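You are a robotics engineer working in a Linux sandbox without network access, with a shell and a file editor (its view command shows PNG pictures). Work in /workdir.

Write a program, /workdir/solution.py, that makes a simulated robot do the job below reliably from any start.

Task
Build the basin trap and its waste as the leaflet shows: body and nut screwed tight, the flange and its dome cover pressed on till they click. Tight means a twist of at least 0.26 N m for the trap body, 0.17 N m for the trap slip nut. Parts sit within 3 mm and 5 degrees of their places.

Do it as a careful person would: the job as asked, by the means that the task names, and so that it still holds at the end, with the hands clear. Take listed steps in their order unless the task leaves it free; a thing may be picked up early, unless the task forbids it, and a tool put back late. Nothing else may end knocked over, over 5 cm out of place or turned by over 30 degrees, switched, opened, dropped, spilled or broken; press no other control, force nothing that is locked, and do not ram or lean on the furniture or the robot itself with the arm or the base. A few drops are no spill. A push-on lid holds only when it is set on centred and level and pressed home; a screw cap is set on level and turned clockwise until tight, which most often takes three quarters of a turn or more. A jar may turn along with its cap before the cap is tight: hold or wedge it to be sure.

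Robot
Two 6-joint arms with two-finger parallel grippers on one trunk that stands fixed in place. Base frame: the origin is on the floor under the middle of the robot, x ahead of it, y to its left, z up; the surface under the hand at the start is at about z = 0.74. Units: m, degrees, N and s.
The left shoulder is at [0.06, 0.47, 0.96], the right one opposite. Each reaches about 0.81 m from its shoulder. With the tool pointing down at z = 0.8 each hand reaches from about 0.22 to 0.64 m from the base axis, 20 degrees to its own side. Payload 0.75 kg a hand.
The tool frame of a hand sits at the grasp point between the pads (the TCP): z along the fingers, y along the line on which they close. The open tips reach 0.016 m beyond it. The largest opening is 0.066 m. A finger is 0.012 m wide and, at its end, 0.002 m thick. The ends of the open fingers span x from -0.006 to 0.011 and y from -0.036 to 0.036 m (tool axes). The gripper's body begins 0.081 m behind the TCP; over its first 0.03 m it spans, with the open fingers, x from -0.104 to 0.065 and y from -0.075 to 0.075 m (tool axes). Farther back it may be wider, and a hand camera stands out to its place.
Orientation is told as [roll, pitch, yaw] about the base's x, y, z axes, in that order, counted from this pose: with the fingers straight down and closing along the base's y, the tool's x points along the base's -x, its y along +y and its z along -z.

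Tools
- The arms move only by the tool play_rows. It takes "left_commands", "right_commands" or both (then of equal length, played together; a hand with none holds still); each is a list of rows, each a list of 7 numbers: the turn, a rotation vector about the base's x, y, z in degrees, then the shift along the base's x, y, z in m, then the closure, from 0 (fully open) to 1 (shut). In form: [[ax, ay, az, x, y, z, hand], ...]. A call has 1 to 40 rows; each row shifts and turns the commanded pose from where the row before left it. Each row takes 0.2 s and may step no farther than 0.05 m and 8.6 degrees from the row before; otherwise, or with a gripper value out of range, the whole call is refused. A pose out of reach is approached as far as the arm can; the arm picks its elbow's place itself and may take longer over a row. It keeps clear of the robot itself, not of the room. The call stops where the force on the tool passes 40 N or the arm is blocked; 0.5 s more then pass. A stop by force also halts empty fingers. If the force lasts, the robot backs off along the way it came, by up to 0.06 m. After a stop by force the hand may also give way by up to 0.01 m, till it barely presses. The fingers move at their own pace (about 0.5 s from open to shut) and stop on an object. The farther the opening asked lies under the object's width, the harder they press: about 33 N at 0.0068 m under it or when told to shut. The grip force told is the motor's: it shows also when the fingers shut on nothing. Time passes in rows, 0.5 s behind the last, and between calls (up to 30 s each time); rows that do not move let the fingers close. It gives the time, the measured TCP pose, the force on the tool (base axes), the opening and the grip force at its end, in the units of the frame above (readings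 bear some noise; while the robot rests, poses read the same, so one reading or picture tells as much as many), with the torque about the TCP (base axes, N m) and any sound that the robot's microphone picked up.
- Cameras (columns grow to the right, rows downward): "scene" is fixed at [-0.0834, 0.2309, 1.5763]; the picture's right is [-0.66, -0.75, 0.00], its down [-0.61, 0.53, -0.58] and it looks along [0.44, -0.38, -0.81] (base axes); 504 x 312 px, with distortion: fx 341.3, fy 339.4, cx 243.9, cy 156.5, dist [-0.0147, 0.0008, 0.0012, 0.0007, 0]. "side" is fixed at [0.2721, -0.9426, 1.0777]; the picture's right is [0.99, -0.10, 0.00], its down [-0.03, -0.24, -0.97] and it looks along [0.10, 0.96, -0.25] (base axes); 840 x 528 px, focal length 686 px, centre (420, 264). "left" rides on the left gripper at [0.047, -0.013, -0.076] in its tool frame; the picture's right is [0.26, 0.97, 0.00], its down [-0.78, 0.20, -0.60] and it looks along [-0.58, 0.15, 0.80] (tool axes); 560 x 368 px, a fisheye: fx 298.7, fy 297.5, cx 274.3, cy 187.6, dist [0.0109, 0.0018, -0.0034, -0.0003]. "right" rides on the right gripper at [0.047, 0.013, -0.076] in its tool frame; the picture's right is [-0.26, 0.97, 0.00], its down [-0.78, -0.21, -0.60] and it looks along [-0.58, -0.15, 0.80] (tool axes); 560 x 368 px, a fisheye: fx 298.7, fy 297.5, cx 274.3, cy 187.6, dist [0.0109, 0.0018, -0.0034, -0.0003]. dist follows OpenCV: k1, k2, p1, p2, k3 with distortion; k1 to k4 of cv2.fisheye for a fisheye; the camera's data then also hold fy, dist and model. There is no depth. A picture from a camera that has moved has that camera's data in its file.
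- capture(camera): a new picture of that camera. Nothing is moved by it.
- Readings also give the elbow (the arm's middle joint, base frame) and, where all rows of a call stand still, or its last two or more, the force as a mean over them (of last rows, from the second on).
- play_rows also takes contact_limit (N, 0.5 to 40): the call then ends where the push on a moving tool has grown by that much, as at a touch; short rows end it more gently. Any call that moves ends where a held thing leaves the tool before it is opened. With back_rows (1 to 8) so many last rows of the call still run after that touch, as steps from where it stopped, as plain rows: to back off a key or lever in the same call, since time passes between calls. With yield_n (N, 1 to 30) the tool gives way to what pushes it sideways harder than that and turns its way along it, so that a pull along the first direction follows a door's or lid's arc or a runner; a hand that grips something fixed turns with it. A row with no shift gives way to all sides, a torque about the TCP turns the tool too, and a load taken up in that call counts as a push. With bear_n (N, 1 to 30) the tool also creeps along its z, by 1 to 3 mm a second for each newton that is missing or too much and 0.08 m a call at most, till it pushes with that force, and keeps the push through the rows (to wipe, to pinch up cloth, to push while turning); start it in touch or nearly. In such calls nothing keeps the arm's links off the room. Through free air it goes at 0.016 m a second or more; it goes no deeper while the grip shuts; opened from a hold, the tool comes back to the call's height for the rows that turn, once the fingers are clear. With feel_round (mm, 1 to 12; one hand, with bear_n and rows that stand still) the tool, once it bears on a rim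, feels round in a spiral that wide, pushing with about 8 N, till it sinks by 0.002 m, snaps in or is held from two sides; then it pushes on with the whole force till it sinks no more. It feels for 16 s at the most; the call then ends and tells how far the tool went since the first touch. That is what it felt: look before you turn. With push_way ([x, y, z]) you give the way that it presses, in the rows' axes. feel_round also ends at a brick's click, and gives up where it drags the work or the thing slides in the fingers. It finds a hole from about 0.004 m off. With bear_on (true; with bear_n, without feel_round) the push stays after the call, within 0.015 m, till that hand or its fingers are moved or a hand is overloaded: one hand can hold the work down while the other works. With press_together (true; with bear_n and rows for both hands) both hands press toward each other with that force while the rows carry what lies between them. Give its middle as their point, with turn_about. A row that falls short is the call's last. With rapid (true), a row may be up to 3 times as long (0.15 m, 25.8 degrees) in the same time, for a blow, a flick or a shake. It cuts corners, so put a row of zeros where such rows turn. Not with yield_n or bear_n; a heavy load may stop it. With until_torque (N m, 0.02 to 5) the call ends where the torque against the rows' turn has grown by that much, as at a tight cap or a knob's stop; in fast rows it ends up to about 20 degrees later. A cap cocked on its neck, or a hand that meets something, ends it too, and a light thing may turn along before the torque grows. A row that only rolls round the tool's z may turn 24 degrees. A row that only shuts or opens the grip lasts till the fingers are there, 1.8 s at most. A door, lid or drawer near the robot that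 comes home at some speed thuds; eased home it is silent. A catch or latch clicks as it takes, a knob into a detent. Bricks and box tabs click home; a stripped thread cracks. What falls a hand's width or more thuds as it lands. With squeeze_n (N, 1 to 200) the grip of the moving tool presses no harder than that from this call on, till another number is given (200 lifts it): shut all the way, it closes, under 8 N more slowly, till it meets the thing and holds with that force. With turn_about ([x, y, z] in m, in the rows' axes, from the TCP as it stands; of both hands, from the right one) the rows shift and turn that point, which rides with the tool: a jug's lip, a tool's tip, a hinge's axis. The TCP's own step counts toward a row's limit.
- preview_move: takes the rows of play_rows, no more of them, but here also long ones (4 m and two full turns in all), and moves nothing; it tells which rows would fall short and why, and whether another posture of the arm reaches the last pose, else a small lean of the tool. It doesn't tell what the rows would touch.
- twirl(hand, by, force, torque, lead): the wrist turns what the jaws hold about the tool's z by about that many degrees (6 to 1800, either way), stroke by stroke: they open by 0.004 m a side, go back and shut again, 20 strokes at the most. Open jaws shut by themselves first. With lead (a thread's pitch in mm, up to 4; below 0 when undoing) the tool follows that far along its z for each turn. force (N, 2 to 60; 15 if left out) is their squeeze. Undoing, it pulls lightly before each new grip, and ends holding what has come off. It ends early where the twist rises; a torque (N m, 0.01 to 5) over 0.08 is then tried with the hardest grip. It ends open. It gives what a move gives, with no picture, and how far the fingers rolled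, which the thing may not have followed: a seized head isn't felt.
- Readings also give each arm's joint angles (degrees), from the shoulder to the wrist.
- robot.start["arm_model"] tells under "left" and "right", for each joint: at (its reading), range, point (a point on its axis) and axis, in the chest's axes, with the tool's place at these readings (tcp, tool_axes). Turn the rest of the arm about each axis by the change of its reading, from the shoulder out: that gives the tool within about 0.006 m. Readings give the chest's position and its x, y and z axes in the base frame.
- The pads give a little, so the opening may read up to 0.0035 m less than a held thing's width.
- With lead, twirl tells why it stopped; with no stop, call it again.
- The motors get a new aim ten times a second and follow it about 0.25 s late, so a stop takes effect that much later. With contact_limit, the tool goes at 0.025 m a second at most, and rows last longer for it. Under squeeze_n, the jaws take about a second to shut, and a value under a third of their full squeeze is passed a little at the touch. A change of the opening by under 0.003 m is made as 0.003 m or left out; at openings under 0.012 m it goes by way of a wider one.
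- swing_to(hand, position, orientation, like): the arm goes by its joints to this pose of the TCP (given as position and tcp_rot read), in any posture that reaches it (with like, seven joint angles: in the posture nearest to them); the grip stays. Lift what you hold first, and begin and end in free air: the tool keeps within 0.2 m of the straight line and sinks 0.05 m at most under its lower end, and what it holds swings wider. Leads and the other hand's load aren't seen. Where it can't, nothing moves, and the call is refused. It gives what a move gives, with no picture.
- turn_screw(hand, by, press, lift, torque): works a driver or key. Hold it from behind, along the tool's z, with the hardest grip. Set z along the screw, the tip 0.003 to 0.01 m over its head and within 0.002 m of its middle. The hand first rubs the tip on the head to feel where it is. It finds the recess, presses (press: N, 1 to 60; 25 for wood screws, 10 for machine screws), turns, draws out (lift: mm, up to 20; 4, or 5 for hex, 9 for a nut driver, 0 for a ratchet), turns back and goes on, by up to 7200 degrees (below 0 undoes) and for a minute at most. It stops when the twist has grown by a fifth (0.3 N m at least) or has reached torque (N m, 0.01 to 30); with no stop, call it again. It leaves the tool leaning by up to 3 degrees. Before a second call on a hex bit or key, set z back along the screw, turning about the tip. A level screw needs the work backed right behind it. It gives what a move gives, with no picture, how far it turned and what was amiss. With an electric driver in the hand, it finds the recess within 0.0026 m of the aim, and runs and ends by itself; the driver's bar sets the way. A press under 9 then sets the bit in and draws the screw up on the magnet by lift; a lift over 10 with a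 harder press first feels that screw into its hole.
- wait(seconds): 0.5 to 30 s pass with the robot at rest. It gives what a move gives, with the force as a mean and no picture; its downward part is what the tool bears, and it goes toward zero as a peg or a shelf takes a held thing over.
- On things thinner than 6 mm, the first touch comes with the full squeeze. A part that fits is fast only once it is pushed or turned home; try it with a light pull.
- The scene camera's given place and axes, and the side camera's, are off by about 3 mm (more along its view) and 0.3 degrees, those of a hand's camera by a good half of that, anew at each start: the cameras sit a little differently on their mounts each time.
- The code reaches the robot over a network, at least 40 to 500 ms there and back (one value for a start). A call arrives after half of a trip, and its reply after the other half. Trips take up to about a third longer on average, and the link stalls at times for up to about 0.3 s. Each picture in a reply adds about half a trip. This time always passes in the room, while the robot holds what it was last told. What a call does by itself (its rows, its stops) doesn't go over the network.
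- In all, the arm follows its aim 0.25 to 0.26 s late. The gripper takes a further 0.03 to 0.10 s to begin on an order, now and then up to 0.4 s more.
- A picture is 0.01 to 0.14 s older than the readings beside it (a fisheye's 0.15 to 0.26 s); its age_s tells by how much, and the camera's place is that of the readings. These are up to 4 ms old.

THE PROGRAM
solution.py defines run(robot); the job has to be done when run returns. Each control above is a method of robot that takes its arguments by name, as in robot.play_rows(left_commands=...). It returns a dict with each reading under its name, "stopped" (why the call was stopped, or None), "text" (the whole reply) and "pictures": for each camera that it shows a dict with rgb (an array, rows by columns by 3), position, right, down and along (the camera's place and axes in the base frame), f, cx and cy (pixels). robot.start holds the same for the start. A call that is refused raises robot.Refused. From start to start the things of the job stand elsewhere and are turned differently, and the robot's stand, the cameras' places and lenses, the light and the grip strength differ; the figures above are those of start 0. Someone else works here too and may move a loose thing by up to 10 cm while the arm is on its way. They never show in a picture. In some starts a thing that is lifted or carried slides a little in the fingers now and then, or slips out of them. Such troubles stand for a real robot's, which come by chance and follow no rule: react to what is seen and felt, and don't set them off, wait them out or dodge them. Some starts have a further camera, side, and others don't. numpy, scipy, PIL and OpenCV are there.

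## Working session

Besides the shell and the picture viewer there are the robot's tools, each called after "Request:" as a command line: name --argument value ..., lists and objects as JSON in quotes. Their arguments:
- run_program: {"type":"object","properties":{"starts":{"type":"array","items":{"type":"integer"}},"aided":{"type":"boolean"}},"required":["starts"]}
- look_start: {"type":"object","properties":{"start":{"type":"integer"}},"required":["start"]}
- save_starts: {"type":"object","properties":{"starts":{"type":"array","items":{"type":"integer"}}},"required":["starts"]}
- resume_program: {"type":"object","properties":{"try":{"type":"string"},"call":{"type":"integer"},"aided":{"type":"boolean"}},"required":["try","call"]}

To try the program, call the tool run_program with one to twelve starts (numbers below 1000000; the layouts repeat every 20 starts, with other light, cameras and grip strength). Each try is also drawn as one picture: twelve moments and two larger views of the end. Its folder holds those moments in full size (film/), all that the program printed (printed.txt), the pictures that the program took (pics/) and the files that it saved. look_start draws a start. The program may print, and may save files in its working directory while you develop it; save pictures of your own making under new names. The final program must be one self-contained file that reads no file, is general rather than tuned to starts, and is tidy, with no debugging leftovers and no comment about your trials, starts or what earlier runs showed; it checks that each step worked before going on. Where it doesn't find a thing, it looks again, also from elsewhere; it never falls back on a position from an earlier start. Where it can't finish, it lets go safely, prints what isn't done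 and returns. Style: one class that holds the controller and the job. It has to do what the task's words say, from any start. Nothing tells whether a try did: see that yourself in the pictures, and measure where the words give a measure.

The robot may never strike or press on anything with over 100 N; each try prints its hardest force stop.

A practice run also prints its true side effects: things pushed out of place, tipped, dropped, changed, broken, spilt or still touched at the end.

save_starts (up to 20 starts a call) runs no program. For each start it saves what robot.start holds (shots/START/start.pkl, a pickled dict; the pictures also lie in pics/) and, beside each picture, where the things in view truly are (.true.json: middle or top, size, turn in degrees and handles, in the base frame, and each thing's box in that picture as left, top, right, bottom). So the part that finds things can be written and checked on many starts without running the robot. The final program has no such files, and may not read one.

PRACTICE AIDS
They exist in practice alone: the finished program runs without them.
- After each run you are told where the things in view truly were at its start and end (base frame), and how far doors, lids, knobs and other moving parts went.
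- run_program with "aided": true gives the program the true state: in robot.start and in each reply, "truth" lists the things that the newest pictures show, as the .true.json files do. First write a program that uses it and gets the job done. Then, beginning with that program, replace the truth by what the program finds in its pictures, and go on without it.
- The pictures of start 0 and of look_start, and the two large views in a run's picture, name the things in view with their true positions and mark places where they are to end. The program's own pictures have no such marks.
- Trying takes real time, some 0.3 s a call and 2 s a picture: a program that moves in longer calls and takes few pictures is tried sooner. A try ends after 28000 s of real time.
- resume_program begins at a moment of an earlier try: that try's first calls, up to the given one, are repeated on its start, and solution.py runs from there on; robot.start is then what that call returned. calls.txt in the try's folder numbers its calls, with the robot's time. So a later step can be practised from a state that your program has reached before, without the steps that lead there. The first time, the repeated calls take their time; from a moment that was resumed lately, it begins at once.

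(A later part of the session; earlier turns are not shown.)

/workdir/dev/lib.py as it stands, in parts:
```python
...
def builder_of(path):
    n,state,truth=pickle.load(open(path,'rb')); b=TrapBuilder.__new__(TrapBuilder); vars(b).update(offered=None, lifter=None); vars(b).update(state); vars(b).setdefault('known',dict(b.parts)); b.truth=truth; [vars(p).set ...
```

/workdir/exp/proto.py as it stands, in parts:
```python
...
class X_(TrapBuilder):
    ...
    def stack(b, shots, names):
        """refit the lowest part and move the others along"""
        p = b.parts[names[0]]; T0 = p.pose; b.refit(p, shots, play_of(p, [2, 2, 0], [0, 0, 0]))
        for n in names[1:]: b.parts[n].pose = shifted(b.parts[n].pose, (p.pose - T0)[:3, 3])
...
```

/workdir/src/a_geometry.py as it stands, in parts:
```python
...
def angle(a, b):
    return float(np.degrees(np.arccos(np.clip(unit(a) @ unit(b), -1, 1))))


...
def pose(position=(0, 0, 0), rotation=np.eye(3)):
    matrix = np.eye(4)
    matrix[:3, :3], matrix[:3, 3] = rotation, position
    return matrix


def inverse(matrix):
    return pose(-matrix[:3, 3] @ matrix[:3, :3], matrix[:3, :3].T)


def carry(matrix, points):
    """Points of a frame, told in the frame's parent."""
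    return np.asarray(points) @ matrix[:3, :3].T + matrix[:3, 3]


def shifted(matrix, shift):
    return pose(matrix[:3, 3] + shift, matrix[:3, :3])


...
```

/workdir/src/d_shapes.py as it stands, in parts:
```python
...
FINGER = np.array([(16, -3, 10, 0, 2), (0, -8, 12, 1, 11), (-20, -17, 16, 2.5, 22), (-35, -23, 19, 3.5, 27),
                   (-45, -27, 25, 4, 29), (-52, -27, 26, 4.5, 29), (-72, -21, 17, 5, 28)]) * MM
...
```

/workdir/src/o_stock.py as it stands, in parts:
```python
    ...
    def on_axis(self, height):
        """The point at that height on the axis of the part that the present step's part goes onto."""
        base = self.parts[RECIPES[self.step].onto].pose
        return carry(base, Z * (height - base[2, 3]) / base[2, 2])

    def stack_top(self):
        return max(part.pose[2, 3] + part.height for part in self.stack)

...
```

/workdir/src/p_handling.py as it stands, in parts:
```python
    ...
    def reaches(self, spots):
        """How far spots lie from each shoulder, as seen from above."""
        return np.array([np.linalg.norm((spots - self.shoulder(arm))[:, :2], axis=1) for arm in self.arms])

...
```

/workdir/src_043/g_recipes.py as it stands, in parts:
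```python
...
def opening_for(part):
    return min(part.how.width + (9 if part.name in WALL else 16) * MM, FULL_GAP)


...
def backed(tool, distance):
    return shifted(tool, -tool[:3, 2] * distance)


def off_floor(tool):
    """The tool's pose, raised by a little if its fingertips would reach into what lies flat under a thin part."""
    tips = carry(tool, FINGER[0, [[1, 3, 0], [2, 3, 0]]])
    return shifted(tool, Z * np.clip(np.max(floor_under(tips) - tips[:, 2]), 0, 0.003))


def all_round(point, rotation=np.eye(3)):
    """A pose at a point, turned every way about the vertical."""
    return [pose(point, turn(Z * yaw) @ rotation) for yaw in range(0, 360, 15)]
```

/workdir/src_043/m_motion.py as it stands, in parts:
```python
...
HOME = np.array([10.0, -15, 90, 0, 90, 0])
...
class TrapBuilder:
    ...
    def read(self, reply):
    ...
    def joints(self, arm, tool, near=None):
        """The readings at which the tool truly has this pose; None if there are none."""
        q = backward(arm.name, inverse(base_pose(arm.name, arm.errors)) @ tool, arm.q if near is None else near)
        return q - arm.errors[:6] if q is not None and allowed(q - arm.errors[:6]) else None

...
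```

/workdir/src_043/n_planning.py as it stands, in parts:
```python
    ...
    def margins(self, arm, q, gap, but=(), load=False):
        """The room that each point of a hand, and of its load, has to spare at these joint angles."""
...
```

```bash
cd /workdir && cat src/m_motion.py; sed -n 326,346p runs/046_start112/printed.txt | cut -c1-200
```

```text
# ------------------------------------------------------------------ the controller

HOME = np.array([10.0, -15, 90, 0, 90, 0])
# Where the right hand goes to look over the table: x, y and z in the robot's frame, lean and roll.
SURVEY = [(0.25, -0.04, 0.95, -15, -50), (0.24, -0.24, 1.01, 20, -70), (0.23, -0.40, 0.98, 10, 60),
          (0.34, -0.37, 0.97, 10, 70), (0.38, -0.41, 0.96, 30, 100), (0.47, -0.36, 1.02, 30, 160)]
# The spots of the table that it then looks at, each from a bearing against that of its arm.
OVERVIEW = [(-0.09, -0.1, 0), (0.07, -0.1, 20), (0.08, -0.3, -40), (-0.03, -0.33, 50), (-0.1, -0.3, -70),
            (-0.15, -0.18, -45)]
FIXTURES = [("nest", 0.025, 0), ("stub", 0.095, -0.135), ("peg", 0.09, 0.15), ("long rails", -0.075, 0.13),
            ("short rails", -0.01, 0.225), ("short rails", -0.09, 0.225)]


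class Setback(Exception):
    """A step did not go as planned."""


class TrapBuilder:
    """Drives both arms, keeps track of the parts and puts them together."""

    def __init__(self, robot):
        self.robot = robot
        self.arms = [SimpleNamespace(name=hand, held=None, grip=0.0, rows=0) for hand in HANDS]
        self.fixtures = [new_part(name, pose([x, y, 0])) for name, x, y in FIXTURES]
        self.parts, self.known, self.stack, self.done, self.clicked = {}, {}, [], [], set()
        self.leaflet = self.site = self.step = self.offered = self.lifter = None
        self.unknown_height = 0.0
        self.chance = np.random.default_rng(0)
        self.read(robot.start)
        for arm in self.arms:
            arm.aim = arm.q
            arm.errors, arm.knowledge = -0.748 * np.eye(18)[8], np.diag(ERROR_SPREAD**-2.0)
            arm.slack = np.array([[0, -1.2, -0.4, 0, 0.1, 0], [0.13, 1.05, 0.45, 0.12, 0.25, 0.15]]).T
            arm.doubt = np.eye(2) * (0.3 * arm.slack[:, 1, None, None])**2
            start = robot.start["pictures"][arm.name]
            camera = pose(start["position"], np.column_stack([start[key] for key in ("right", "down", "along")]))
            arm.mount = inverse(forward(arm.name, arm.q)) @ camera

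    # -------------------------------------------------------------- readings and rows

    def listen(self, reply):
        if "heard: snap" in reply["text"] and self.step in CLICKING:
            self.clicked.add(self.step)
        return reply

    def read(self, reply):
        self.reply = self.listen(reply)
        for arm in self.arms:
            axes = Rotation.from_euler("xyz", reply[arm.name + "_tcp_rot"], degrees=True).as_matrix()
            arm.q = sharpened(arm.name, np.delete(reply[arm.name + "_joint angles"], 2),
                              pose(reply[arm.name + "_position"], axes @ FINGERS_DOWN))
            arm.gap = reply[arm.name + "_finger_gap"]
            if arm.held:
                arm.held.pose = self.tool(arm) @ arm.hold

    def tool(self, arm, q=None):
        """Where the tool truly is, or would be at other readings."""
        return true_tool(arm.name, arm.errors, arm.q if q is None else q)

    def joints(self, arm, tool, near=None):
        """The readings at which the tool truly has this pose; None if there are none."""
        q = backward(arm.name, inverse(base_pose(arm.name, arm.errors)) @ tool, arm.q if near is None else near)
        return q - arm.errors[:6] if q is not None and allowed(q - arm.errors[:6]) else None

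    def play(self, arm, aims, **options):
        """Send the motors through these joint angles, in rows of allowed length."""
        rows = []
        for aim in aims:
            step = step_between(forward(arm.name, arm.aim), forward(arm.name, aim))
            count = int(max(np.linalg.norm(step[:3]) / 0.045, np.linalg.norm(step[3:]) / 8.4)) + 1
            rows += [[*(np.roll(step, 3) / count).tolist(), float(arm.grip)]] * count
            arm.aim = aim
        arm.rows += len(rows)
        for first in range(0, len(rows), 40):
            self.read(self.robot.play_rows(**{arm.name + "_commands": rows[first:first + 40]}, **options))
            if self.reply["stopped"] or "out of reach" in self.reply["text"]:
                for each in self.arms:
                    if each is arm or each.name + " hand" in str(self.reply["stopped"]):
                        each.aim, each.rows = each.q, np.inf
                raise Setback("the arm was stopped: " + str(self.reply["stopped"] or "out of reach"))

    def swing(self, arm, q):
        """Go by the joints to q. This also makes the motors' aim known exactly."""
        arm.aim, arm.rows = q + arm.slack[:, 0] * leverage(arm.name, q), 0
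        tool = forward(arm.name, arm.aim)
        angles = Rotation.from_matrix(tool[:3, :3] @ FINGERS_DOWN).as_euler("xyz", degrees=True)
        self.read(self.robot.swing_to(hand=arm.name, position=tool[:3, 3].tolist(), orientation=angles.tolist(),
                                      like=np.insert(arm.aim, 2, 0).tolist()))

    def steer(self, arm, path, free=True, push=np.zeros(3)):
        """Lead the joints along a path, aiming ahead by what sag and friction hold back."""
        start = arm.q
        ways = np.clip(np.diff([start, *path], axis=0) / 0.03, -1, 1)
        levers, drag = [leverage(arm.name, q) for q in (start, *path)], arm.slack[:, 1]
        rests = [start, *path] + arm.slack[:, 0] * levers + strain_for(arm.name, start, push)
        aims = rests + drag * np.vstack([ways[0], ways])
        self.play(arm, [*aims, aims[-1], aims[-1], rests[-1]])
        arm.doubt[:, 0, 0] += (drag * np.abs(path[-1] - start)[1:].max() / 50)**2 + (drag / 40)**2
        for joint in np.flatnonzero(free & (np.abs(ways[-1]) == 1) & (levers[-1] > 0.45)):
            blend, doubt = np.array([levers[-1][joint], ways[-1, joint]]), arm.doubt[joint]
            short = np.clip(path[-1][joint] - arm.q[joint], -0.7, 0.7)
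            doubt[0, 0] += max(abs(short) - 0.5, 0)**2
            gain = doubt @ blend / (blend @ doubt @ blend + 0.13**2)
            arm.slack[joint] += gain * short
            doubt -= np.outer(gain, blend @ doubt)

    def between(self, arm, start, end, pace=1.0):
        """Joint angles from start to end, a row apart."""
        travel = np.abs(end - start) @ np.linalg.norm(jacobian(arm.name, start)[:3], axis=0)
        count = int(max(travel / 0.05, np.linalg.norm(end - start) / 8) / pace) + 1
        return list(np.linspace(start, end, count + 1)[1:])

    def line(self, arm, start, goal, stride=0.02):
        """Joint angles that take the tool in a straight line to a pose; None if it can't."""
        tool, path = self.tool(arm, start), [start]
        step = step_between(tool, goal)
        count = int(max(np.linalg.norm(step[:3]) / stride, np.linalg.norm(step[3:]) / 8)) + 1
        for share in np.linspace(0, 1, count + 1)[1:]:
            path.append(self.joints(arm, nudged(tool, share * step), path[-1]))
            if path[-1] is None or np.abs(path[-1] - path[-2]).max() > 30 or path[-1][4] * path[-2][4] < 0:
                return None
        return path[1:]

    def go(self, arm, goal, stride=0.01, **options):
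        """Take the tool in a straight line to a pose."""
        path = self.line(arm, arm.q, goal, stride)
        if path is None:
            raise Setback("the %s hand cannot go straight on" % arm.name)
        self.steer(arm, path, **options)

    def settle(self, arm, goal, within=0.5 * MM, tries=5):
        """Correct the tool's pose till it is that close to the goal or, after so many tries, nearly so;
        return how close it has come."""
        for leeway in [1] * tries + [2, 2.5, 3, np.inf]:
            miss = np.linalg.norm(step_between(self.tool(arm), goal) * [1, 1, 0.5, MM, MM, MM])
            if miss < within * leeway:
                break
            self.go(arm, goal, 5 * MM)
        return miss

    def dip(self, arm, point, target, depth):
        """Take a point of the tool down through a target, and on by a depth. Every joint that moves
        lands a little off, so the wrist is trimmed first, and then the shoulder moves alone."""
        for tries_left in range(10, -1, -1):
            at, slope = slopes(lambda q: carry(self.tool(arm, q), point), arm.q, [0.01] * 6)
            change = np.zeros(6)
            change[[1, 3, 4]] = np.linalg.lstsq(slope[:, [1, 3, 4]], target - at, rcond=0.05)[0]
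            off = abs(change) * np.linalg.norm(slope, axis=0) * [0, 0, 0, 1, 1, 0] > (0.4 - 0.02 * tries_left) * MM
            if not off.any() or not tries_left:
                break
            self.steer(arm, [arm.q + change * off])
        dip = np.eye(6)[1] * (target[2] - depth - at[2]) / slope[2, 1]
        self.steer(arm, [arm.q + dip / 2, arm.q + dip], free=False)

    def lower(self, arm, goal, most, until=lambda: False):
        """Go down to a pose, pushing harder (N) where it does not give, up to the most."""
        push, stride, left = 0, 3 * MM, self.tool(arm)[2, 3] - goal[2, 3]
        while left > 0.6 * MM and push <= most and not until():
            try:
                self.go(arm, shifted(goal, Z * max(left - stride, 0)), 1.5 * MM, free=False, push=-Z * push)
            except Setback:
                if "force" in str(self.reply["stopped"]):
                    return
                raise
            before, left = left, self.tool(arm)[2, 3] - goal[2, 3]
            if before - left < 0.35 * min(stride, before):
                push, stride = push + 3, 3 * MM
            elif not push:
                stride = min(stride + 2 * MM, 7 * MM, max(left / 2, 3 * MM))

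    def ease(self, arm):
        """Stop pushing, and stay in place."""
        self.play(arm, [arm.q + arm.slack[:, 0] * leverage(arm.name, arm.q)] * 2)

    def set_grip(self, arm, gap, squeeze=200):
        arm.grip = float(np.clip(1 - gap / FULL_GAP, 0, 1))
        self.play(arm, [arm.aim], squeeze_n=squeeze)

    # -------------------------------------------------------------- looking

    def snap(self, arm):
        picture = self.listen(self.robot.capture(camera=arm.name))["pictures"][arm.name]
        lens = SimpleNamespace(focus=np.array([picture["f"], picture["fy"]]), dist=picture["dist"],
                               centre=np.array([picture["cx"], picture["cy"]]))
        shot = SimpleNamespace(hand=arm.name, q=arm.q, gap=arm.gap, lens=lens, tool=self.tool(arm),
                               camera=true_camera(arm, arm.errors, arm.q),
                               image=cv2.GaussianBlur(picture["rgb"].astype(np.float32), (0, 0), 0.7))
        shot.outline = board_outline(shot)
        return shot

    def look(self, arm):
        """A shot from where the hand is. What it shows of the board keeps the arm calibrated."""
        shot, other = self.snap(arm), self.other(arm)
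        calibrate(arm, [shot], [2, 1, 0.5, 0.5])
        shot.tool, shot.camera, shot.balance = self.tool(arm), true_camera(arm, arm.errors, arm.q), arm.balance
        close = np.linalg.norm(self.tool(other)[:3, 3] - shot.camera[:3, 3]) < 0.35
        prepare(shot, *[self.tool(other), other.gap] * int(close))
        if arm.held:
            arm.held.pose = shot.tool @ arm.hold
        return shot

    def survey(self):
        """Photograph the table from all round with each hand, and calibrate its arm from that."""
        shots = []
        for arm in self.arms:
            self.swing(arm, HOME)
        for arm in self.arms:
            side, own = MIRROR[arm.name], []
            for x, y, height, lean, roll in SURVEY:
                place = np.array([x, side * y, height - 0.748])
                heading = bearing(place - SHOULDER[arm.name])
                goal = self.joints(arm, pose(place, tool_axes(heading, lean, side * roll)))
                self.steer(arm, self.between(arm, arm.q, goal))
                own.append(self.snap(arm))
            self.steer(arm, self.between(arm, arm.q, HOME))
            shots.append(own)
        middle = board_middle(sum(shots, []))
        for arm, own in zip(self.arms, shots):
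            arm.errors[6:9] -= middle
            calibrate(arm, own, [30, 20, 12, 8, 5, 3, 2, 1.2, 0.8, 0.5, 0.5])
            arm.balance = white_balance(own)
            for shot in own:
                shot.balance = arm.balance
                prepare(shot)
        return sum(shots, [])
[1153 2562s] DROP flange at [-101.8, -315.8, 51.2] tilt 2.6
[1155 2565s] SETBACK dropped on purpose ['carry_on', 'build_in', 'build_in', 'mount', 'bring', 'bring', 'travel']
Setback: dropped on purpose
checkpoint work7 call 1155
[1189 2659s] doubts [] found 10
[1189 2659s] stock  flange at [-26.4, -332.1, 38.1] tilt 179.0 mid [-26.1, -331.8, 15.1] worth 0.23  | true mid [-26.0, -331.0, 15.0] tilt 180 z [-8.0, 38.0]
checkpoint 15_flange call 1189
[1189 2659s] === STEP flange
[1189 2659s] plan flange 24 places -> None cpu 0.0
[1189 2659s] plan flange 24 places -> ('right', 'slant 10', 'lean 10', 'cost 0', [57.0, 54.0, 53.0, -0.0, 63.0, -5.0]) cpu 0.2
[1189 2659s] plan flange 24 places -> ('right', 'slant 10', 'lean 10', 'cost 0', [53.0, 48.0, 64.0, -2.0, 57.0, 7.0]) cpu 0.2
[1189 2659s] plan flange 24 places -> ('left', 'slant 20', 'lean 20', 'cost 0', [40.0, 48.0, 68.0, 2.0, 46.0, -7.0]) cpu 0.1
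[1189 2659s] plan flange 24 places -> ('right', 'slant 10', 'lean 10', 'cost 0', [46.0, 49.0, 63.0, -1.0, 58.0, 0.0]) cpu 0.2
[1189 2659s] plan flange 24 places -> ('right', 'slant 0', 'lean 0', 'cost 0', [28.0, 6.0, 141.0, -1.0, 33.0, -3.0]) cpu 0.2
[1189 2659s] plan flange 24 places -> ('right', 'slant 0', 'lean 0', 'cost 0', [39.0, 10.0, 134.0, -1.0, 35.0, 7.0]) cpu 0.2
[1189 2659s] plan flange 24 places -> ('right', 'slant 0', 'lean 0', 'cost 0', [47.0, 15.0, 126.0, -1.0, 39.0, 15.0]) cpu 0.2
[1189 2659s] plan flange 24 places -> ('right', 'slant 0', 'lean 0', 'cost 0', [49.0, 22.0, 113.0, -1.0, 44.0, 3.0]) cpu 0.2
[1189 2659s] plan flange 192 places -> None cpu 0.8
[1189 2659s] plan flange 192 places -> None cpu 0.7
[1189 2659s] plan flange 104 places -> None cpu 1.0
[1189 2659s] SETBACK found no way to take the flange ['work', 'work', 'carry_on', 'build_in', 'build_in', 'mount', 'fetch']
```

```bash
cd /workdir && cat > dev/t117.py <<'E'
exec(open('/workdir/dev/lib.py').read())
for ck in ('work12','work14','work15'):
    b=builder_of('/workdir/runs/046_start117/ck_%s.pkl'%ck)
    arm=b.arms[1]; part=arm.held; b.step='dome'
    print(ck,'stack',b.stack[0].pose[:3,3],[ (p.name,round(p.pose[2,3]*1e3,1)) for p in b.stack][-3:], 'reach',b.reaches(b.stack[0].pose[None,:3,3]).ravel())
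    H=inverse(arm.hold); print(' slant',angle(H[:3,2],-Z),'tips in part frame',carry(H,FINGER[0, [[1, 3, 0], [2, 3, 0]]])*1e3)
    how=part.how; hover=max(how.meets,b.stack_top()); rise=hover+.014-how.freed
    out=[]
    for place in all_round(b.on_axis(how.freed)):
        tool=off_floor(place@H); q=b.joints(arm,tool,HOME)
        if q is None: continue
        near=[q,*(b.joints(arm,t,q) for t in (backed(tool,.03),shifted(tool,Z*rise)))]
        if any(x is None for x in near): out.append('x'); continue
        m=np.concatenate([b.margins(arm,x,opening_for(part),[]) for x in near[:2]])
        out.append('%.1f(s%.0f)'%(m.min()*1e3,max(map(b.strain,near))))
    print(' ',*out)
E
OMP_NUM_THREADS=1 python dev/t117.py; grep -h "hold dome" runs/04[1-6]*/printed.txt | awk '{print}' | cut -c1-110 | head -60; cat src/d_shapes.py | sed -n 1,75p
```

```text
work12 stack [-0.03  0.04  0.  ] [('nut', np.float64(112.0)), ('flange', np.float64(155.0)), ('basket', np.float64(177.0))] reach [0.55 0.63]
 slant 13.801808059398658 tips in part frame [[ 1.64  5.14 -1.49]
 [-1.62 -7.05  1.61]]
 
work14 stack [-0.03  0.04  0.  ] [('nut', np.float64(112.0)), ('flange', np.float64(155.0)), ('basket', np.float64(177.0))] reach [0.55 0.63]
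 slant 16.70252113944985 tips in part frame [[-4.8  -1.16 -1.02]
 [ 7.21  2.14  2.71]]
  x x
work15 stack [-0.04  0.04  0.  ] [('nut', np.float64(112.0)), ('flange', np.float64(155.0)), ('basket', np.float64(177.0))] reach [0.55 0.63]
 slant 16.36529456246629 tips in part frame [[-5.33 -1.3  -0.71]
 [ 6.72  1.92  2.95]]
  x
[1300 2775s] hold dome change [-0.3, 0.1, -1.0] [-0.3 -1.4  0. ] agree 0.21 gap 50.2
[1306 2794s] hold dome change [1.1, -0.4, 3.2] [1.4 2.6 0. ] agree 0.20 gap 49.9
[1310 2800s] hold dome change [0.1, 0.1, -0.2] [ 0.2  0.2 -0. ] agree 0.23 gap 49.9
[1320 2818s] hold dome change [-0.3, 0.2, 0.1] [-1.1 -1.4 -0. ] agree 0.23 gap 50.2
[1223 2346s] hold dome change [-0.6, -0.2, -1.3] [ 0.6 -1.4 -0. ] agree 0.20 gap 50.2
[1228 2361s] hold dome change [0.0, -0.1, 0.1] [-0.3  0.2 -0. ] agree 0.22 gap 50.2
[1232 2367s] hold dome change [0.1, 0.1, -0.2] [ 0.3  0.3 -0. ] agree 0.23 gap 50.2
[1248 2393s] hold dome change [0.1, -0.0, -0.5] [ 0.3 -0.3 -0. ] agree 0.22 gap 50.2
[1628 2854s] hold dome change [-0.6, -0.4, -0.2] [ 0.6 -1.3 -0. ] agree 0.18 gap 50.0
[1633 2867s] hold dome change [0.6, 0.6, -1.9] [-0.5  2.  -0. ] agree 0.23 gap 50.0
[1637 2871s] hold dome change [0.0, 0.0, -0.0] [-0.1  0.2 -0. ] agree 0.22 gap 50.0
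[1652 2894s] hold dome change [-0.1, -0.1, 0.3] [-0.  -0.3 -0. ] agree 0.20 gap 50.0
[1328 2232s] hold dome change [0.5, 0.1, 1.6] [-1.   2.5  0. ] agree 0.17 gap 50.4
[1334 2251s] hold dome change [-0.4, -0.2, -2.6] [ 1.8 -3.4 -0.1] agree 0.18 gap 50.4
[1338 2255s] hold dome change [0.2, 0.1, -0.4] [-0.2  0.6 -0. ] agree 0.21 gap 50.4
[1351 2274s] hold dome change [-0.1, 0.0, -0.1] [-0.9 -1.1 -0. ] agree 0.22 gap 50.4
[1003 1832s] hold dome change [0.3, -0.2, 0.7] [0.4 0.2 0. ] agree 0.14 gap 51.1
[1009 1852s] hold dome change [0.3, 0.4, -1.8] [ 0.7  0.1 -0. ] agree 0.18 gap 51.1
[1012 1855s] hold dome change [0.1, 0.2, -0.3] [-0.9 -0.   0. ] agree 0.19 gap 51.1
[1022 1870s] hold dome change [0.1, 0.1, -0.3] [-0.4  0.3 -0. ] agree 0.22 gap 51.1
[1184 2120s] hold dome change [-0.2, -0.3, -0.1] [ 2.3  0.2 -0. ] agree 0.20 gap 50.7
[1189 2133s] hold dome change [0.1, 0.3, -0.8] [-2.  -1.1  0. ] agree 0.20 gap 50.3
[1193 2138s] hold dome change [0.2, 0.0, -0.3] [-0.1  0.7 -0. ] agree 0.19 gap 50.3
[1203 2152s] hold dome change [-0.1, -0.0, 0.2] [-0.1 -0.6  0. ] agree 0.20 gap 50.3
[943 1874s] hold dome change [0.2, -0.2, -1.5] [ 1.7  1.7 -0. ] agree 0.16 gap 51.0
[948 1889s] hold dome change [0.2, 0.4, -1.1] [-2.  -0.5  0. ] agree 0.19 gap 51.0
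[951 1893s] hold dome change [-0.1, 0.1, 0.2] [ 1.  -0.4 -0. ] agree 0.18 gap 51.0
[960 1907s] hold dome change [-0.1, -0.2, -0.1] [-0.5 -1.4  0. ] agree 0.17 gap 51.0
[982 1768s] hold dome change [0.1, -0.1, -1.2] [ 1.1  0.9 -0. ] agree 0.18 gap 50.5
[987 1780s] hold dome change [0.2, 0.3, -0.6] [ 0.8 -1.2 -0. ] agree 0.17 gap 50.5
[991 1785s] hold dome change [-0.1, -0.2, 0.0] [ 0.5  0.2 -0. ] agree 0.18 gap 50.5
[1011 1817s] hold dome change [0.2, -0.0, -0.3] [ 0.1  0.8 -0. ] agree 0.21 gap 50.5
[928 1801s] hold dome change [0.3, -0.6, -1.2] [ 0.4 -0.2 -0. ] agree 0.16 gap 50.4
[933 1815s] hold dome change [-0.1, 0.5, 0.5] [ 2.2 -6.2 -0. ] agree 0.22 gap 50.4
[937 1820s] hold dome change [0.3, 0.0, -0.7] [-0.6  0.3  0. ] agree 0.22 gap 50.4
[945 1832s] hold dome change [-0.9, 0.0, -0.9] [-0.7 -1.2  0. ] agree 0.22 gap 50.4
[1113 2122s] hold dome change [-0.5, -0.1, -0.3] [ 0. -1. -0.] agree 0.17 gap 50.4
[1118 2133s] hold dome change [0.6, 0.2, -2.2] [ 1.  2. -0.] agree 0.20 gap 50.4
[1122 2139s] hold dome change [-0.0, 0.0, 0.0] [-0.4 -0.  -0. ] agree 0.21 gap 50.4
[1139 2168s] hold dome change [-0.1, 0.0, 0.6] [-0.6 -0.4  0. ] agree 0.19 gap 50.4
[898 2001s] hold dome change [0.8, 0.4, -0.0] [-2.1  6.5  0. ] agree 0.17 gap 51.2
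[904 2022s] hold dome change [-0.3, -0.8, -1.0] [-1.6 -0.7  0. ] agree 0.15 gap 51.2
[908 2028s] hold dome change [1.0, 0.8, -1.0] [ 1.4 -0.7 -0. ] agree 0.17 gap 51.2
[919 2049s] hold dome change [0.2, -0.1, 0.7] [-0.1  2.1  0. ] agree 0.18 gap 51.2
[957 1842s] hold dome change [-0.9, 0.1, -0.6] [ 0.7 -0.6 -0. ] agree 0.19 gap 50.0
[962 1858s] hold dome change [0.3, 0.3, -0.9] [-0.5  0.4 -0. ] agree 0.23 gap 50.0
[965 1862s] hold dome change [-0.0, 0.0, 0.0] [-0.1 -0.1  0. ] agree 0.23 gap 50.0
[975 1877s] hold dome change [0.0, -0.1, -0.2] [-0.5 -0.3  0. ] agree 0.23 gap 50.0
[1124 2336s] hold dome change [-0.3, 0.1, -0.3] [-0.3  0.7 -0. ] agree 0.20 gap 50.9
[1129 2350s] hold dome change [-0.1, 0.0, -1.4] [-0.2 -1.5 -0. ] agree 0.20 gap 50.9
[1133 2356s] hold dome change [0.3, 0.0, -1.0] [ 0.4  0.2 -0. ] agree 0.21 gap 50.9
[1142 2371s] hold dome change [-0.7, -0.3, -1.1] [ 1.1 -0.7 -0. ] agree 0.22 gap 50.7
[1167 2474s] hold dome change [0.2, -0.2, 0.3] [ 0.3 -0.3 -0. ] agree 0.17 gap 51.0
[1172 2486s] hold dome change [-0.0, 0.3, -0.3] [ 1.  -6.4  0.1] agree 0.22 gap 51.0
[1175 2490s] hold dome change [0.1, -0.1, -0.1] [-0.4  0.3 -0. ] agree 0.21 gap 51.0
[1193 2520s] hold dome change [-0.1, -0.1, -0.2] [ 0.6  0.3 -0. ] agree 0.20 gap 51.0
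[1146 2460s] hold dome change [-0.0, -0.1, -0.9] [ 1.6 -0.4 -0. ] agree 0.22 gap 51.1
[1151 2476s] hold dome change [0.1, 0.3, -0.8] [-1.  -0.3  0. ] agree 0.23 gap 51.1
[1155 2481s] hold dome change [0.1, 0.0, -0.2] [ 0.   0.2 -0. ] agree 0.23 gap 51.1
[1165 2498s] hold dome change [0.0, 0.1, -1.0] [ 0.2  0.1 -0. ] agree 0.23 gap 51.1


# ------------------------------------------------------------------ shapes

def lathe(tubes, rims=(), frame=np.eye(4)):
    """A round piece, given in mm: tubes as (bore, radius, foot, top), visible rims as (radius, height)."""
    return SimpleNamespace(tubes=np.array(tubes) * MM, rims=np.reshape(rims, (-1, 2)) * MM, frame=frame)


# Each part's frame lies in the middle of its foot, with z up as the part is built in.
SHAPES = {
    "bowl": [lathe([(0, 28.2, 0, 4), (21.1, 28.2, 4, 36.5), (21.1, 24.5, 36.5, 50)],
                   [(21.1, 50), (24.6, 49.9), (28.1, 36.5), (27.9, 0.7)])],
    "seal": [lathe([(24.7, 28.6, 0, 4)], [(24.9, 3.8), (28.5, 3.4), (24.8, 0.5), (28.3, 0.4)])],
    "body": [lathe([(24.7, 29.2, 0, 15), (17.6, 25.9, 15, 64), (17.6, 23.3, 64, 67), (17.6, 20.3, 67, 82)],
                   [(17.6, 81.9), (20.5, 81.9), (20, 68.3), (29.1, 15), (29.2, 0.3), (24.7, 0)]),
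             lathe([(14.5, 17.9, 18, 39), (15.2, 21.6, 39, 55.5)], [(21.1, 39), (20.4, 55.4), (15.2, 55.6)],
                   pose([0, 0, 0.042], turn(Y * 90)))],
    "pipe": [lathe([(13.7, 16, 0, 105)], [(13.7, 105), (16, 105), (13.7, 0), (16, 0)])],
    "washer": [lathe([(16.2, 19.3, 0, 3.5), (16.2, 20, 3.5, 7)], [(16.1, 7), (20.1, 6.8), (16.2, 0.3), (19, 0.2)])],
    "ring": [lathe([(16.3, 20.3, 0, 3)], [(16.3, 3), (20.3, 2.8), (16.3, 0), (20.3, 0.2)])],
    "nut": [lathe([(21, 25.5, 0, 21), (16.4, 24.4, 21, 24)], [(16.4, 24), (24.2, 24), (25.5, 0), (21, 0)])],
    "flange": [lathe([(16.3, 18.8, 0, 18), (13.7, 20, 18, 43), (15.9, 29.2, 43, 46)],
                     [(28.4, 45.9), (16, 46), (13.7, 43.2), (29, 43.2), (13.7, 18), (20.2, 18.3), (18.8, 0),
                      (16.3, 0)])],
    "basket": [lathe([(0, 13, 0, 2), (11.6, 13, 2, 14), (0, 5.8, 2, 38)],
                     [(13, 0.6), (13, 14), (11.6, 14), (5.5, 38.1)])],
    "dome": [lathe([(0, 25.9, 0, 8.3), (0, 20, 8.3, 12), (0, 10, 12, 15)], [(25.9, 8.3), (25.8, 0)])],
    "nest": [lathe([(29.5, 37, 0, 9)], [(29.5, 9), (37, 9), (37, 0)])],
    "stub": [lathe([(0, 22, 0, 10)], [(22, 10), (22, 0)])],
    "peg": [lathe([(0, 12, 0, 18)], [(12, 18), (12, 0)])],
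    "long rails": [lathe([(0, 3.5, -32, 32)], frame=pose([0, y, 0.0035], turn(Y * 90))) for y in (-0.0145, 0.0145)],
    "short rails": [lathe([(0, 3.5, -24, 24)], frame=pose([0, y, 0.0035], turn(Y * 90))) for y in (-0.0105, 0.0105)],
}


def circle(count):
    turns = np.linspace(0, 2 * np.pi, count, endpoint=False)
    return np.column_stack([np.cos(turns), np.sin(turns), 0 * turns])


def pieces(parts):
    """Each round piece of some parts, with its pose."""
    return [(piece, part.pose @ piece.frame) for part in parts for piece in part.pieces]


def edges_of(part, eye, spacing):
    """Points on a part's rims and on the sides of its walls as seen from an eye, and their ways along."""
    points, ways = [], []
    for piece, frame in pieces([part]):
        own_points, own_ways = [], []
        for radius, height in piece.rims:
            spokes = circle(int(6.3 * radius / spacing) + 4)
            own_points.append(spokes * radius + Z * height)
            own_ways.append(np.cross(Z, spokes))
        toward = carry(inverse(frame), eye) * [1, 1, 0]
        for _, radius, foot, top in piece.tubes:
            share = min(radius / np.linalg.norm(toward), 1)
            heights = np.arange(foot + spacing / 2, top - spacing / 2, spacing / np.sqrt(1.05 - share**2))
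            for side in (-1, 1):
                spoke = share * unit(toward) + side * np.sqrt(1 - share**2) * np.cross(Z, unit(toward))
                own_points.append(spoke * radius + np.outer(heights, Z))
                own_ways.append(np.outer(heights * 0 + 1, Z))
        points.append(carry(frame, np.vstack(own_points)))
        ways.append(np.vstack(own_ways) @ frame[:3, :3].T)
    return np.vstack(points), np.vstack(ways)


def hidden(points, eye, parts, skin=0.7 * MM):
    """Which points these parts hide from an eye."""
    result = np.zeros(len(points), bool)
    for piece, frame in pieces(parts):
        start = carry(inverse(frame), points)
        way = carry(inverse(frame), eye) - start + 1e-9
        bore, radius, foot, top = piece.tubes.T[..., None]
```

```bash
cd /workdir && grep -h "inspect pipe" runs/0[34]*/printed.txt | sed -E 's/.*tilt [0-9.]+ \(([-0-9.]+), (True|False)\).*true mid (.*)/\1 \2 \3/' | cut -c1-70 | sort -n | awk '{print $1}' | tr '\n' ' '; echo; for n in seal body washer ring nut flange basket dome; do echo -n "$n: "; grep -h "inspect $n" runs/0[34]*/printed.txt | sed -E 's/.*tilt [0-9.]+ \(([-0-9.]+), (True|False)\).*/\1/' | sort -n | tr '\n' ' '; echo; done; grep -h "stock" runs/046*/printed.txt | grep -v WRONG | sed -E 's/.*stock +([a-z]+) .*worth ([0-9.]+).*/\1 \2/' | sort | tr '\n' ';'
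```

```text
0.073 0.079 0.079 0.079 0.085 0.085 0.089 0.094 0.094 0.098 0.1 0.1 0.1 0.101 0.101 0.103 0.103 0.104 0.108 0.109 0.121 0.125 0.171 0.173 0.175 0.181 0.186 0.188 0.19 0.196 0.199 0.204 0.205 0.206 0.208 0.21 0.211 0.213 0.217 0.221 0.221 0.222 0.223 0.225 0.226 0.226 0.23 0.231 0.234 0.235 
seal: 0.127 0.134 0.174 0.178 0.179 0.183 0.199 0.201 0.203 0.206 0.209 0.21 0.211 0.212 0.212 0.215 0.216 0.219 0.219 0.22 0.22 0.222 0.222 0.222 0.223 0.226 0.227 0.228 0.228 0.23 0.234 0.234 0.235 0.238 0.238 0.239 0.24 0.241 0.241 0.242 0.242 0.242 0.242 0.242 0.243 0.243 0.244 0.244 0.245 0.245 0.246 0.246 0.247 0.249 0.249 0.252 0.252 0.253 0.253 0.254 0.254 0.255 0.256 0.256 0.258 0.259 0.259 0.26 0.26 0.26 0.26 0.26 0.261 0.261 0.261 0.263 0.263 0.263 0.263 0.265 0.266 0.266 0.272 0.272 0.273 0.273 0.275 0.275 0.276 0.278 0.283 0.285 0.304 0.313 0.322 
body: 0.013 0.015 0.017 0.054 0.054 0.104 0.117 0.129 0.131 0.134 0.142 0.147 0.154 0.159 0.162 0.164 0.165 0.167 0.167 0.168 0.177 0.182 0.188 0.194 0.2 0.21 0.211 0.214 0.23 0.236 0.241 
washer: 0.081 0.096 0.101 0.127 0.129 0.166 0.167 0.177 0.177 0.18 0.18 0.181 0.185 0.189 0.19 0.194 0.197 0.198 0.2 0.2 0.201 0.204 0.206 0.208 0.208 0.209 0.21 0.21 0.211 0.211 0.212 0.213 0.225 0.226 0.227 0.245 
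ring: 0.111 0.145 0.146 0.153 0.153 0.154 0.158 0.161 0.165 0.165 0.167 0.168 0.17 0.176 0.178 0.179 0.18 0.181 0.183 0.185 0.188 0.189 0.195 0.197 0.202 0.203 0.205 0.206 0.208 0.25 
nut: 0.032 0.043 0.065 0.091 0.105 0.107 0.137 0.144 0.155 0.164 0.165 0.168 0.168 0.17 0.176 0.177 0.179 0.18 0.181 0.183 0.183 0.185 0.187 0.187 0.187 0.188 0.188 0.19 0.192 0.195 0.195 0.195 0.196 0.196 0.197 0.201 0.202 0.202 0.202 0.208 0.211 0.211 0.214 0.22 0.239 0.252 
flange: 0.028 0.087 0.094 0.108 0.119 0.119 0.135 0.136 0.139 0.142 0.142 0.15 0.152 0.152 0.153 0.154 0.156 0.158 0.158 0.165 0.166 0.167 0.167 0.17 0.172 0.172 0.172 0.173 0.175 0.178 0.183 0.202 0.212 0.215 
basket: 0.122 0.125 0.125 0.127 0.128 0.129 0.13 0.131 0.131 0.133 0.133 0.133 0.134 0.136 0.137 0.138 0.14 0.142 0.142 0.146 0.146 0.148 0.149 0.151 0.151 0.154 0.156 0.156 0.178 0.18 
dome: 0.029 0.096 0.102 0.178 0.18 0.181 0.185 0.186 0.186 0.191 0.191 0.192 0.194 0.2 0.202 0.206 0.206 0.207 0.208 0.212 0.214 0.216 0.217 0.217 
basket 0.27;body 0.18;body 0.26;body 0.27;body 0.29;body 0.29;body 0.36;bowl 0.18;bowl 0.27;bowl 0.32;bowl 0.34;dome 0.21;dome 0.21;dome 0.24;dome 0.25;dome 0.29;flange 0.21;flange 0.22;flange 0.22;flange 0.23;flange 0.23;flange 0.24;flange 0.26;flange 0.28;flange 0.29;nut 0.34;nut 0.35;nut 0.36;nut 0.36;nut 0.36;nut 0.38;nut 0.40;pipe 0.27;pipe 0.35;pipe 0.39;ring 0.28;ring 0.29;ring 0.29;seal 0.14;seal 0.14;seal 0.18;seal 0.21;seal 0.21;washer 0.20;washer 0.21;washer 0.21;washer 0.21;washer 0.23;washer 0.23;washer 0.24;
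```

```bash
cd /workdir && sed -n 8,66p runs/046_start117/printed.txt | cut -c1-170 | grep -vE "checkpoint|settled|closed|hold "; grep -n "JOINT_LOW\|def allowed" -A3 src/a_geometry.py | head -30; grep -h "brought to" runs/04[1-6]*/printed.txt | sed -E 's/.*q \[//; s/\]//' | awk '{print int($3)}' | sort -n | head -60 | tr '\n' ' '; echo; grep -hE "not where it was|has been moved" runs/03[5-9]*/printed.txt runs/04*/printed.txt | grep -E "SETBACK|^Setback" | grep -v SETBACK | sort | uniq -c
```

```text
[59 174s] refit bowl at [-131.1, -26.6, 0.1] tilt 0.0 moved [-0.1, 0.8, -0.0] (0.201, True)  | true mid [-131.0, -27.0, 25.0] tilt 0 z [0.0, 50.0]
[62 179s] refit bowl at [-131.0, -26.6, 0.0] tilt 0.0 moved [0.1, -0.0, -0.1] (0.232, True)  | true mid [-131.0, -27.0, 25.0] tilt 0 z [0.0, 50.0]
[70 191s] brought to [-112.0, 12.0, 0.0] q [57. 45. 69.  5. 66. -4.]
[72 194s] DROP bowl at [-112.8, 12.1, 11.5] tilt 0.0
[74 197s] SETBACK dropped on purpose ['build_in', 'build_in', 'place_bowl', 'set_down', 'settle', 'settle', 'go']
Setback: dropped on purpose
[82 211s]   lowered: left [0.4, -0.8, 8.6] in 3 push 3.0 F [-1.3, 2.4, 2.8]
[116 298s] doubts [] found 10
[116 298s] stock  bowl at [-131.7, -26.1, -0.0] tilt 0.0 mid [-131.7, -26.1, 25.0] worth 0.18  | true mid [-131.0, -26.0, 25.0] tilt 0 z [0.0, 50.0]
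[116 298s] === STEP bowl
[116 298s] site [-112.0, 12.0, 0.0] reach [0.52 0.57] in way []
[116 298s] plan bowl 24 places -> ('left', 'slant 0', 'lean 0', 'cost 4', [61.0, 52.0, 60.0, 4.0, 69.0, 0.0]) cpu 1.1
[119 309s] refit bowl at [-131.0, -25.3, 0.0] tilt 0.0 moved [0.8, 0.7, 0.0] (0.207, True)  | true mid [-131.0, -26.0, 25.0] tilt 0 z [0.0, 50.0]
[123 315s] refit bowl at [-130.8, -25.3, -0.0] tilt 0.0 moved [0.1, 0.0, -0.0] (0.208, True)  | true mid [-131.0, -26.0, 25.0] tilt 0 z [0.0, 50.0]
[130 326s] brought to [-112.0, 12.0, 0.0] q [57. 45. 69.  5. 67. -4.]
[138 340s]   lowered: left [-0.5, -0.6, 1.9] in 5 push 3.0 F [-2.4, 2.0, 1.3]
[143 345s] refit bowl at [-112.3, 11.6, 0.0] tilt 0.0 moved [0.1, 0.2, -0.3] (0.271, True)  | true mid [-112.0, 11.0, 25.0] tilt 0 z [0.0, 50.0]
[143 345s] === STEP seal
[145 353s] plan seal 24 places -> ('left', 'slant 0', 'lean 0', 'cost 4', [42.0, 34.0, 100.0, 4.0, 48.0, 41.0]) cpu 0.5
[148 359s] refit seal at [-75.1, 136.2, 7.1] tilt 0.0 moved [-0.2, 0.6, 0.3] (0.216, True)  | true mid [-75.0, 135.0, 9.0] tilt 0 z [7.0, 11.0]
[151 364s] refit seal at [-75.2, 136.3, 7.0] tilt 0.0 moved [-0.0, 0.0, -0.0] (0.237, True)  | true mid [-75.0, 135.0, 9.0] tilt 0 z [7.0, 11.0]
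[158 375s] DROP seal at [-79.3, 97.6, 66.8] tilt 1.9
[160 378s] SETBACK dropped on purpose ['carry_on', 'build_in', 'build_in', 'mount', 'bring', 'bring', 'travel']
Setback: dropped on purpose
[194 462s] doubts [[-80.4, 96.7, 9.0]] found 10
[204 500s] doubts [[-81.1, 96.1, 8.9]] found 10
[212 531s] stock  seal at [-81.1, 96.1, 6.9] tilt 0.0 mid [-81.1, 96.1, 8.9] worth 0.14  | true mid [-79.0, 97.0, 7.0] tilt 9 z [-1.0, 14.0]
[212 531s] === STEP seal
[212 531s] plan seal 24 places -> ('left', 'slant 0', 'lean 0', 'cost 3', [52.0, 39.0, 88.0, 4.0, 53.0, -9.0]) cpu 0.4
[215 538s] refit seal at [-78.3, 97.1, 0.0] tilt 0.0 moved [2.8, 1.0, -6.9] (0.14, True)  | true mid [-79.0, 97.0, 7.0] tilt 9 z [-1.0, 14.0]
[218 543s] refit seal at [-78.1, 96.6, -0.0] tilt 0.0 moved [0.2, -0.6, -0.1] (0.131, True)  | true mid [-79.0, 97.0, 7.0] tilt 9 z [-1.0, 14.0]
[228 559s] brought to [-114.9, 12.1, 51.5] q [59. 39. 77.  6. 59. -2.]
[232 568s] SETBACK the stack is not where it was ['work', 'carry_on', 'build_in', 'build_in', 'mount', 'sight', 'sight']
Setback: the stack is not where it was
[244 597s]   lowered: left [0.1, -0.3, 0.2] in 4 push 0.0 F [-0.6, 1.2, 0.4]
[278 682s] doubts [[-84.9, 73.4, 68.5], [-77.8, 93.2, 6.9]] found 10
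[297 741s] doubts [[-84.9, 73.4, 68.5], [-78.4, 94.7, 8.8]] found 10
[297 741s] stock  seal at [-78.4, 94.7, 6.8] tilt 0.0 mid [-78.4, 94.7, 8.8] worth 0.14  | true mid [-77.0, 94.0, 6.0] tilt 9 z [-1.0, 14.0]
100:JOINT_LOW = np.array([-175, -104, 20, -172, -102, -172])
101-JOINT_HIGH = np.array([175, 68, 175, 172, 123, 172])
102-# Within this many degrees of straight, rows may flip the wrist over.
103-STRAIGHT_WRIST = 10
--
145:def allowed(q):
146:    return (JOINT_LOW < q).all() and (q < JOINT_HIGH).all() and abs(q[4]) > STRAIGHT_WRIST
147-
148-
149-def tool_axes(heading, lean=0.0, roll=0.0):
0 0 0 0 0 0 0 0 0 0 0 0 0 0 25 30 35 35 37 40 41 41 41 42 43 44 45 45 45 46 46 47 47 48 48 48 48 48 49 49 49 50 50 50 50 50 50 51 51 51 51 51 51 51 51 52 52 52 52 52 
      1 Setback: the body has been moved
     11 Setback: the body is not where it was
      6 Setback: the bowl is not where it was
      1 Setback: the dome is not where it was
      4 Setback: the flange is not where it was
      2 Setback: the nut has been moved
      3 Setback: the nut is not where it was
      2 Setback: the stack is not where it was
```

```bash
cd /workdir && for f in runs/03[3-9]*/printed.txt runs/04*/printed.txt; do awk -v f=$(dirname $f) '/=== STEP/{st=$NF} /^Setback: the [a-z]+ (is not where it was|has been moved)/{print f, "step", st, $0}' $f; done | cut -c6-120 | uniq -c; grep -n "stack is not where" -B6 -A14 $(grep -l "stack is not where it was" runs/0[34]*/printed.txt | grep -v 046_start117 | head -1) | cut -c1-190 | head -50
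```

```text
      1 035_start20 step ring Setback: the stack is not where it was
      1 036_start42 step bowl Setback: the bowl is not where it was
      1 036_start45 step bowl Setback: the bowl is not where it was
      1 036_start54 step bowl Setback: the bowl is not where it was
      1 036_start60 step dome Setback: the dome is not where it was
      1 037_start45 step body Setback: the body is not where it was
      1 041_start43 step nut Setback: the nut is not where it was
      1 041_start61 step flange Setback: the flange is not where it was
      1 042_start78 step bowl Setback: the bowl is not where it was
      1 043_start80 step  Setback: the nut has been moved
      1 043_start80 step  Setback: the body has been moved
      9 043_start80 step  Setback: the body is not where it was
      1 043_start87 step  Setback: the bowl is not where it was
      1 043_start96 step  Setback: the nut is not where it was
      3 046_start100 step flange Setback: the flange is not where it was
      1 046_start105 step bowl Setback: the bowl is not where it was
      1 046_start106 step nut Setback: the nut has been moved
      1 046_start114 step nut Setback: the nut is not where it was
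      1 046_start117 step seal Setback: the stack is not where it was
      1 046_start117 step body Setback: the body is not where it was
191-[566 1211s] refit ring at [-90.2, 225.6, 7.0] tilt 0.0 moved [-0.1, -0.1, 0.0] (0.272, True)  | true mid [-89.0, 225.0, 8.0] tilt 0 z [7.0, 10.0]
192-[568 1214s]   settled [-0.0, -0.2, 0.3] in 1
193-[570 1217s] closed gap 39.8
194-[572 1219s] hold ring change [-0.3, 0.2, -0.9] [-0.9  0.3  0. ] agree 0.26 gap 39.8
195-[573 1225s] brought to [-110.0, 56.3, 160.0] q [63. 40. 50.  3. 92. -9.]
196-[577 1233s] hold ring change [-0.0, 0.0, 0.1] [ 0.2 -0.3  0. ] agree 0.25 gap 39.8
197:[577 1233s] SETBACK the stack is not where it was ['work', 'carry_on', 'build_in', 'build_in', 'mount', 'sight', 'sight']
198:Setback: the stack is not where it was
199-checkpoint work3 call 577
200-   [585] SOUND ['heard: thud']
201-[588 1254s] SETBACK found no clear way for the left hand ['work', 'work', 'free_hands', 'free_hand', 'park', 'travel']
202-Setback: found no clear way for the left hand
203-Traceback (most recent call last):
204-  File "solution.py", line 1867, in run
205-    try: experiment(robot)
206-         ~~~~~~~~~~^^^^^^^
207-  File "solution.py", line 2086, in experiment
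208-    b = builder(robot, T_); b.resumed = CHECKPOINT is not None and not getattr(b, 'from_work', 0); b.build(); b.say('finished', b.done)
209-                                                                                                   ~~~~~~~^^
210-  File "solution.py", line 1804, in build
211-    return self.work()
212-           ~~~~~~~~~^^
```

```bash
cd /workdir && cat dev/dry.py; cat build.py
```

```text
"""planning-only whole job: python dev/dry.py seed0 seed1 [own]"""
exec(open('/workdir/dev/lib.py').read())
import traceback,copy
CK={}
for f in sorted(glob.glob('/workdir/runs/*/ck_01_bowl.pkl')): CK[int(f.split('start')[1].split('/')[0])%20]=f
def seek(*a,**k): return .2
def polish(*a,**k): return .2
class D(TrapBuilder):
    def say(s,*a): s.log.append(' '.join(map(str,a)))
    def sync(s):
        for a in s.arms:
            if a.held: a.held.pose=s.tool(a)@a.hold
    def steer(s,arm,path,free=True,push=None): arm.q=arm.aim=np.array(path[-1]); s.sync()
    def swing(s,arm,q): arm.q=arm.aim=np.array(q); s.sync()
    def play(s,arm,aims,**k): pass
    def ease(s,arm): pass
    def set_grip(s,arm,gap,squeeze=200): arm.gap=gap
    def close_on(s,arm,part): arm.gap=part.how.width
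    def look(s,arm): return SimpleNamespace(tool=s.tool(arm))
    def refit(s,part,shots,shift): return True
    def check_hold(s,arm,shot):
        if not getattr(arm,'noisy',None) is arm.source:
            arm.noisy=arm.source; r=s.rng; w=arm.held.name in WALL
            T=s.tool(arm); c=carry(T,Z*TIP); P_=shifted(turned(arm.held.pose,turn(T[:3,:3]@(r.normal(0,1,3)*[1.5 if w else .4,1,.3])),c),r.normal(0,.0005,3))
            arm.hold=inverse(T)@P_; s.sync()
    def set_down(s,arm,places):
        part=arm.held; TrapBuilder.set_down(s,arm,places)
        if part.pose[2,2]>.99: part.pose=pose(part.pose[:3,3]*[1,1,0],turn(Z*bearing(part.pose[:3,0])))
        else: part.pose=shifted(part.pose,Z*.0015)
        s.say('set',part.name,'%.0f'%angle(part.pose[:3,2],Z),(part.pose[:2,3]*1e3).round())
    def find_stack(s,*a): return .2
    def search_stack(s,*a): pass
    def sight(s,arm): pass
    def dip(s,arm,point,target,depth): s.go(arm,shifted(s.tool(arm),target-Z*depth-carry(s.tool(arm),point)))
    def lower(s,arm,goal,most,until=None): s.go(arm,goal)
    def height_over_seat(s,part,shots):
        s.stack=[p for p in s.stack if p is not part]+[part]; return part.pose[2,3]-part.how.seat
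    def inspect(s,arm,part):
        if part.name in('ring','nut') and part.pose[2,3]>part.how.seat+.012: part.pose=pose(s.on_axis(part.how.seat+(.009 if part.name=='nut' else .01)))
        if not s.watch(arm,part.how.seat+part.height): s.say('NOVIEW',part.name)
        return s.height_over_seat(part,0)
    def push_home(s,part,across=None):
        arm=TrapBuilder.push_home(s,part,across); s.pushes=getattr(s,'pushes',0)+1
        part.pose=pose(s.on_axis(part.how.seat+(.003 if across is None else 0)))
        if across is not None and part.name in CLICKING: s.clicked.add(part.name)
        return arm
    def wind(s,arm,part): return True
    def take_stock(s,*a):
        s.stack=[p for p in s.stack if p.name in s.done]
        if s.offered and s.offered not in s.done and s.stack and distance_to(s.parts[s.offered].pose[None,:3,3],s.stack)[0]<0: s.stack.append(s.parts[s.offered])
        s.look_round(lambda side:[(np.array([x,side*y,0]),side*sw) for x,y,sw in OVERVIEW[:1]])
    def build_in(s,name):
        if name==s.move_at: s.displace()
        s.say(name+':'); TrapBuilder.build_in(s,name)
    def displace(s):
        s.move_at=None; p=s.parts[s.step]; T=p.pose
        for _ in range(50):
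            d=s.rng.uniform(.03,.1)*circle(360)[s.rng.integers(360)]; p.pose=shifted(T,d)
            m=middle_of(p); 
            if beyond_board(m)<-.03 and beyond_board(middle_of(P(p.name,T)))<-.03 and fits(s,p): s.say('(moved',p.name,(m*1e3).round(),')'); return
        p.pose=T
def fits(b,p):
    pts=carry(p.pose,p.skin); others=b.parts_but(p)+b.fixtures*(p.name not in('seal','washer','ring'))
    return distance_to(pts,others).min()>.004 and off_leaflet(pts,b.leaflet).min()>.01
def make(seed,own):
    r=np.random.default_rng(seed); ls=sorted(CK); a=ls[seed%len(ls)]
    b=builder_of(CK[a]); b.__class__=D; b.rng=r; b.log=[]; b.move_at=None; desc='L%d'%a
    for arm in b.arms: arm.q=arm.aim=HOME.copy(); arm.gap=.066; arm.rows=0
    if not own:
        for name in ('bowl','body','pipe','nut','flange','basket','dome'):
            T=b.parts[name].pose
            for _ in range(6):
                o=builder_of(CK[ls[r.integers(len(ls))]]).parts[name]; m=middle_of(o)
                free=beyond_board(m)<-.05
                b.parts[name].pose=turned(o.pose,turn(Z*r.uniform(-180,180)*(free and abs(o.pose[2,2])<.3)),m)
                if fits(b,b.parts[name]): break
            else: b.parts[name].pose=T
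        if r.random()<.5: b.move_at=['bowl','body','pipe','nut','flange','basket','dome'][r.integers(7)]
    return b,desc
def dry(seed,own):
    b,desc=make(seed,own); t=time.time(); fails=[]
    for k in range(4):
        try:
            if k: b.free_hands(); b.take_stock()
            b.carry_on(); break
        except Exception as e:
            fails.append('%s: %s %s'%(b.step,e,[f.name for f in traceback.extract_tb(e.__traceback__)][-5:])); b.say('SETBACK')
    print(seed,desc,'OK' if len(b.done)==10 else 'FAIL','t%d'%(time.time()-t),'reach',b.reaches(b.site[None]).ravel() if b.site is not None else '',' '.join(b.log),*['\n     '+f for f in fails],flush=True)
    return b
if __name__=='__main__' and len(sys.argv)>2 and sys.argv[0].endswith('dry.py'):
    for seed in range(int(sys.argv[1]),int(sys.argv[2])): dry(seed,len(sys.argv)>3)
"""python build.py [exp.py [checkpoint.pkl]] -> solution.py"""
import sys,glob,base64,zlib
src=''.join(open(f).read() for f in sorted(glob.glob('/workdir/src/*.py')) if len(sys.argv)==1 or 'z_run' not in f)
if len(sys.argv)>1:
    ck=repr(base64.b85encode(zlib.compress(open(sys.argv[2],'rb').read()))) if len(sys.argv)>2 else 'None'
    src+=open('/workdir/dev/harness.py').read()+'\nCHECKPOINT = '+ck+'\n'+open('/workdir/exp/proto.py').read()*('X_' in open(sys.argv[1]).read())+open(sys.argv[1]).read()
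compile(src,'solution.py','exec'); open('/workdir/solution.py','w').write(src); print(len(src.split('\n')),'lines')
```

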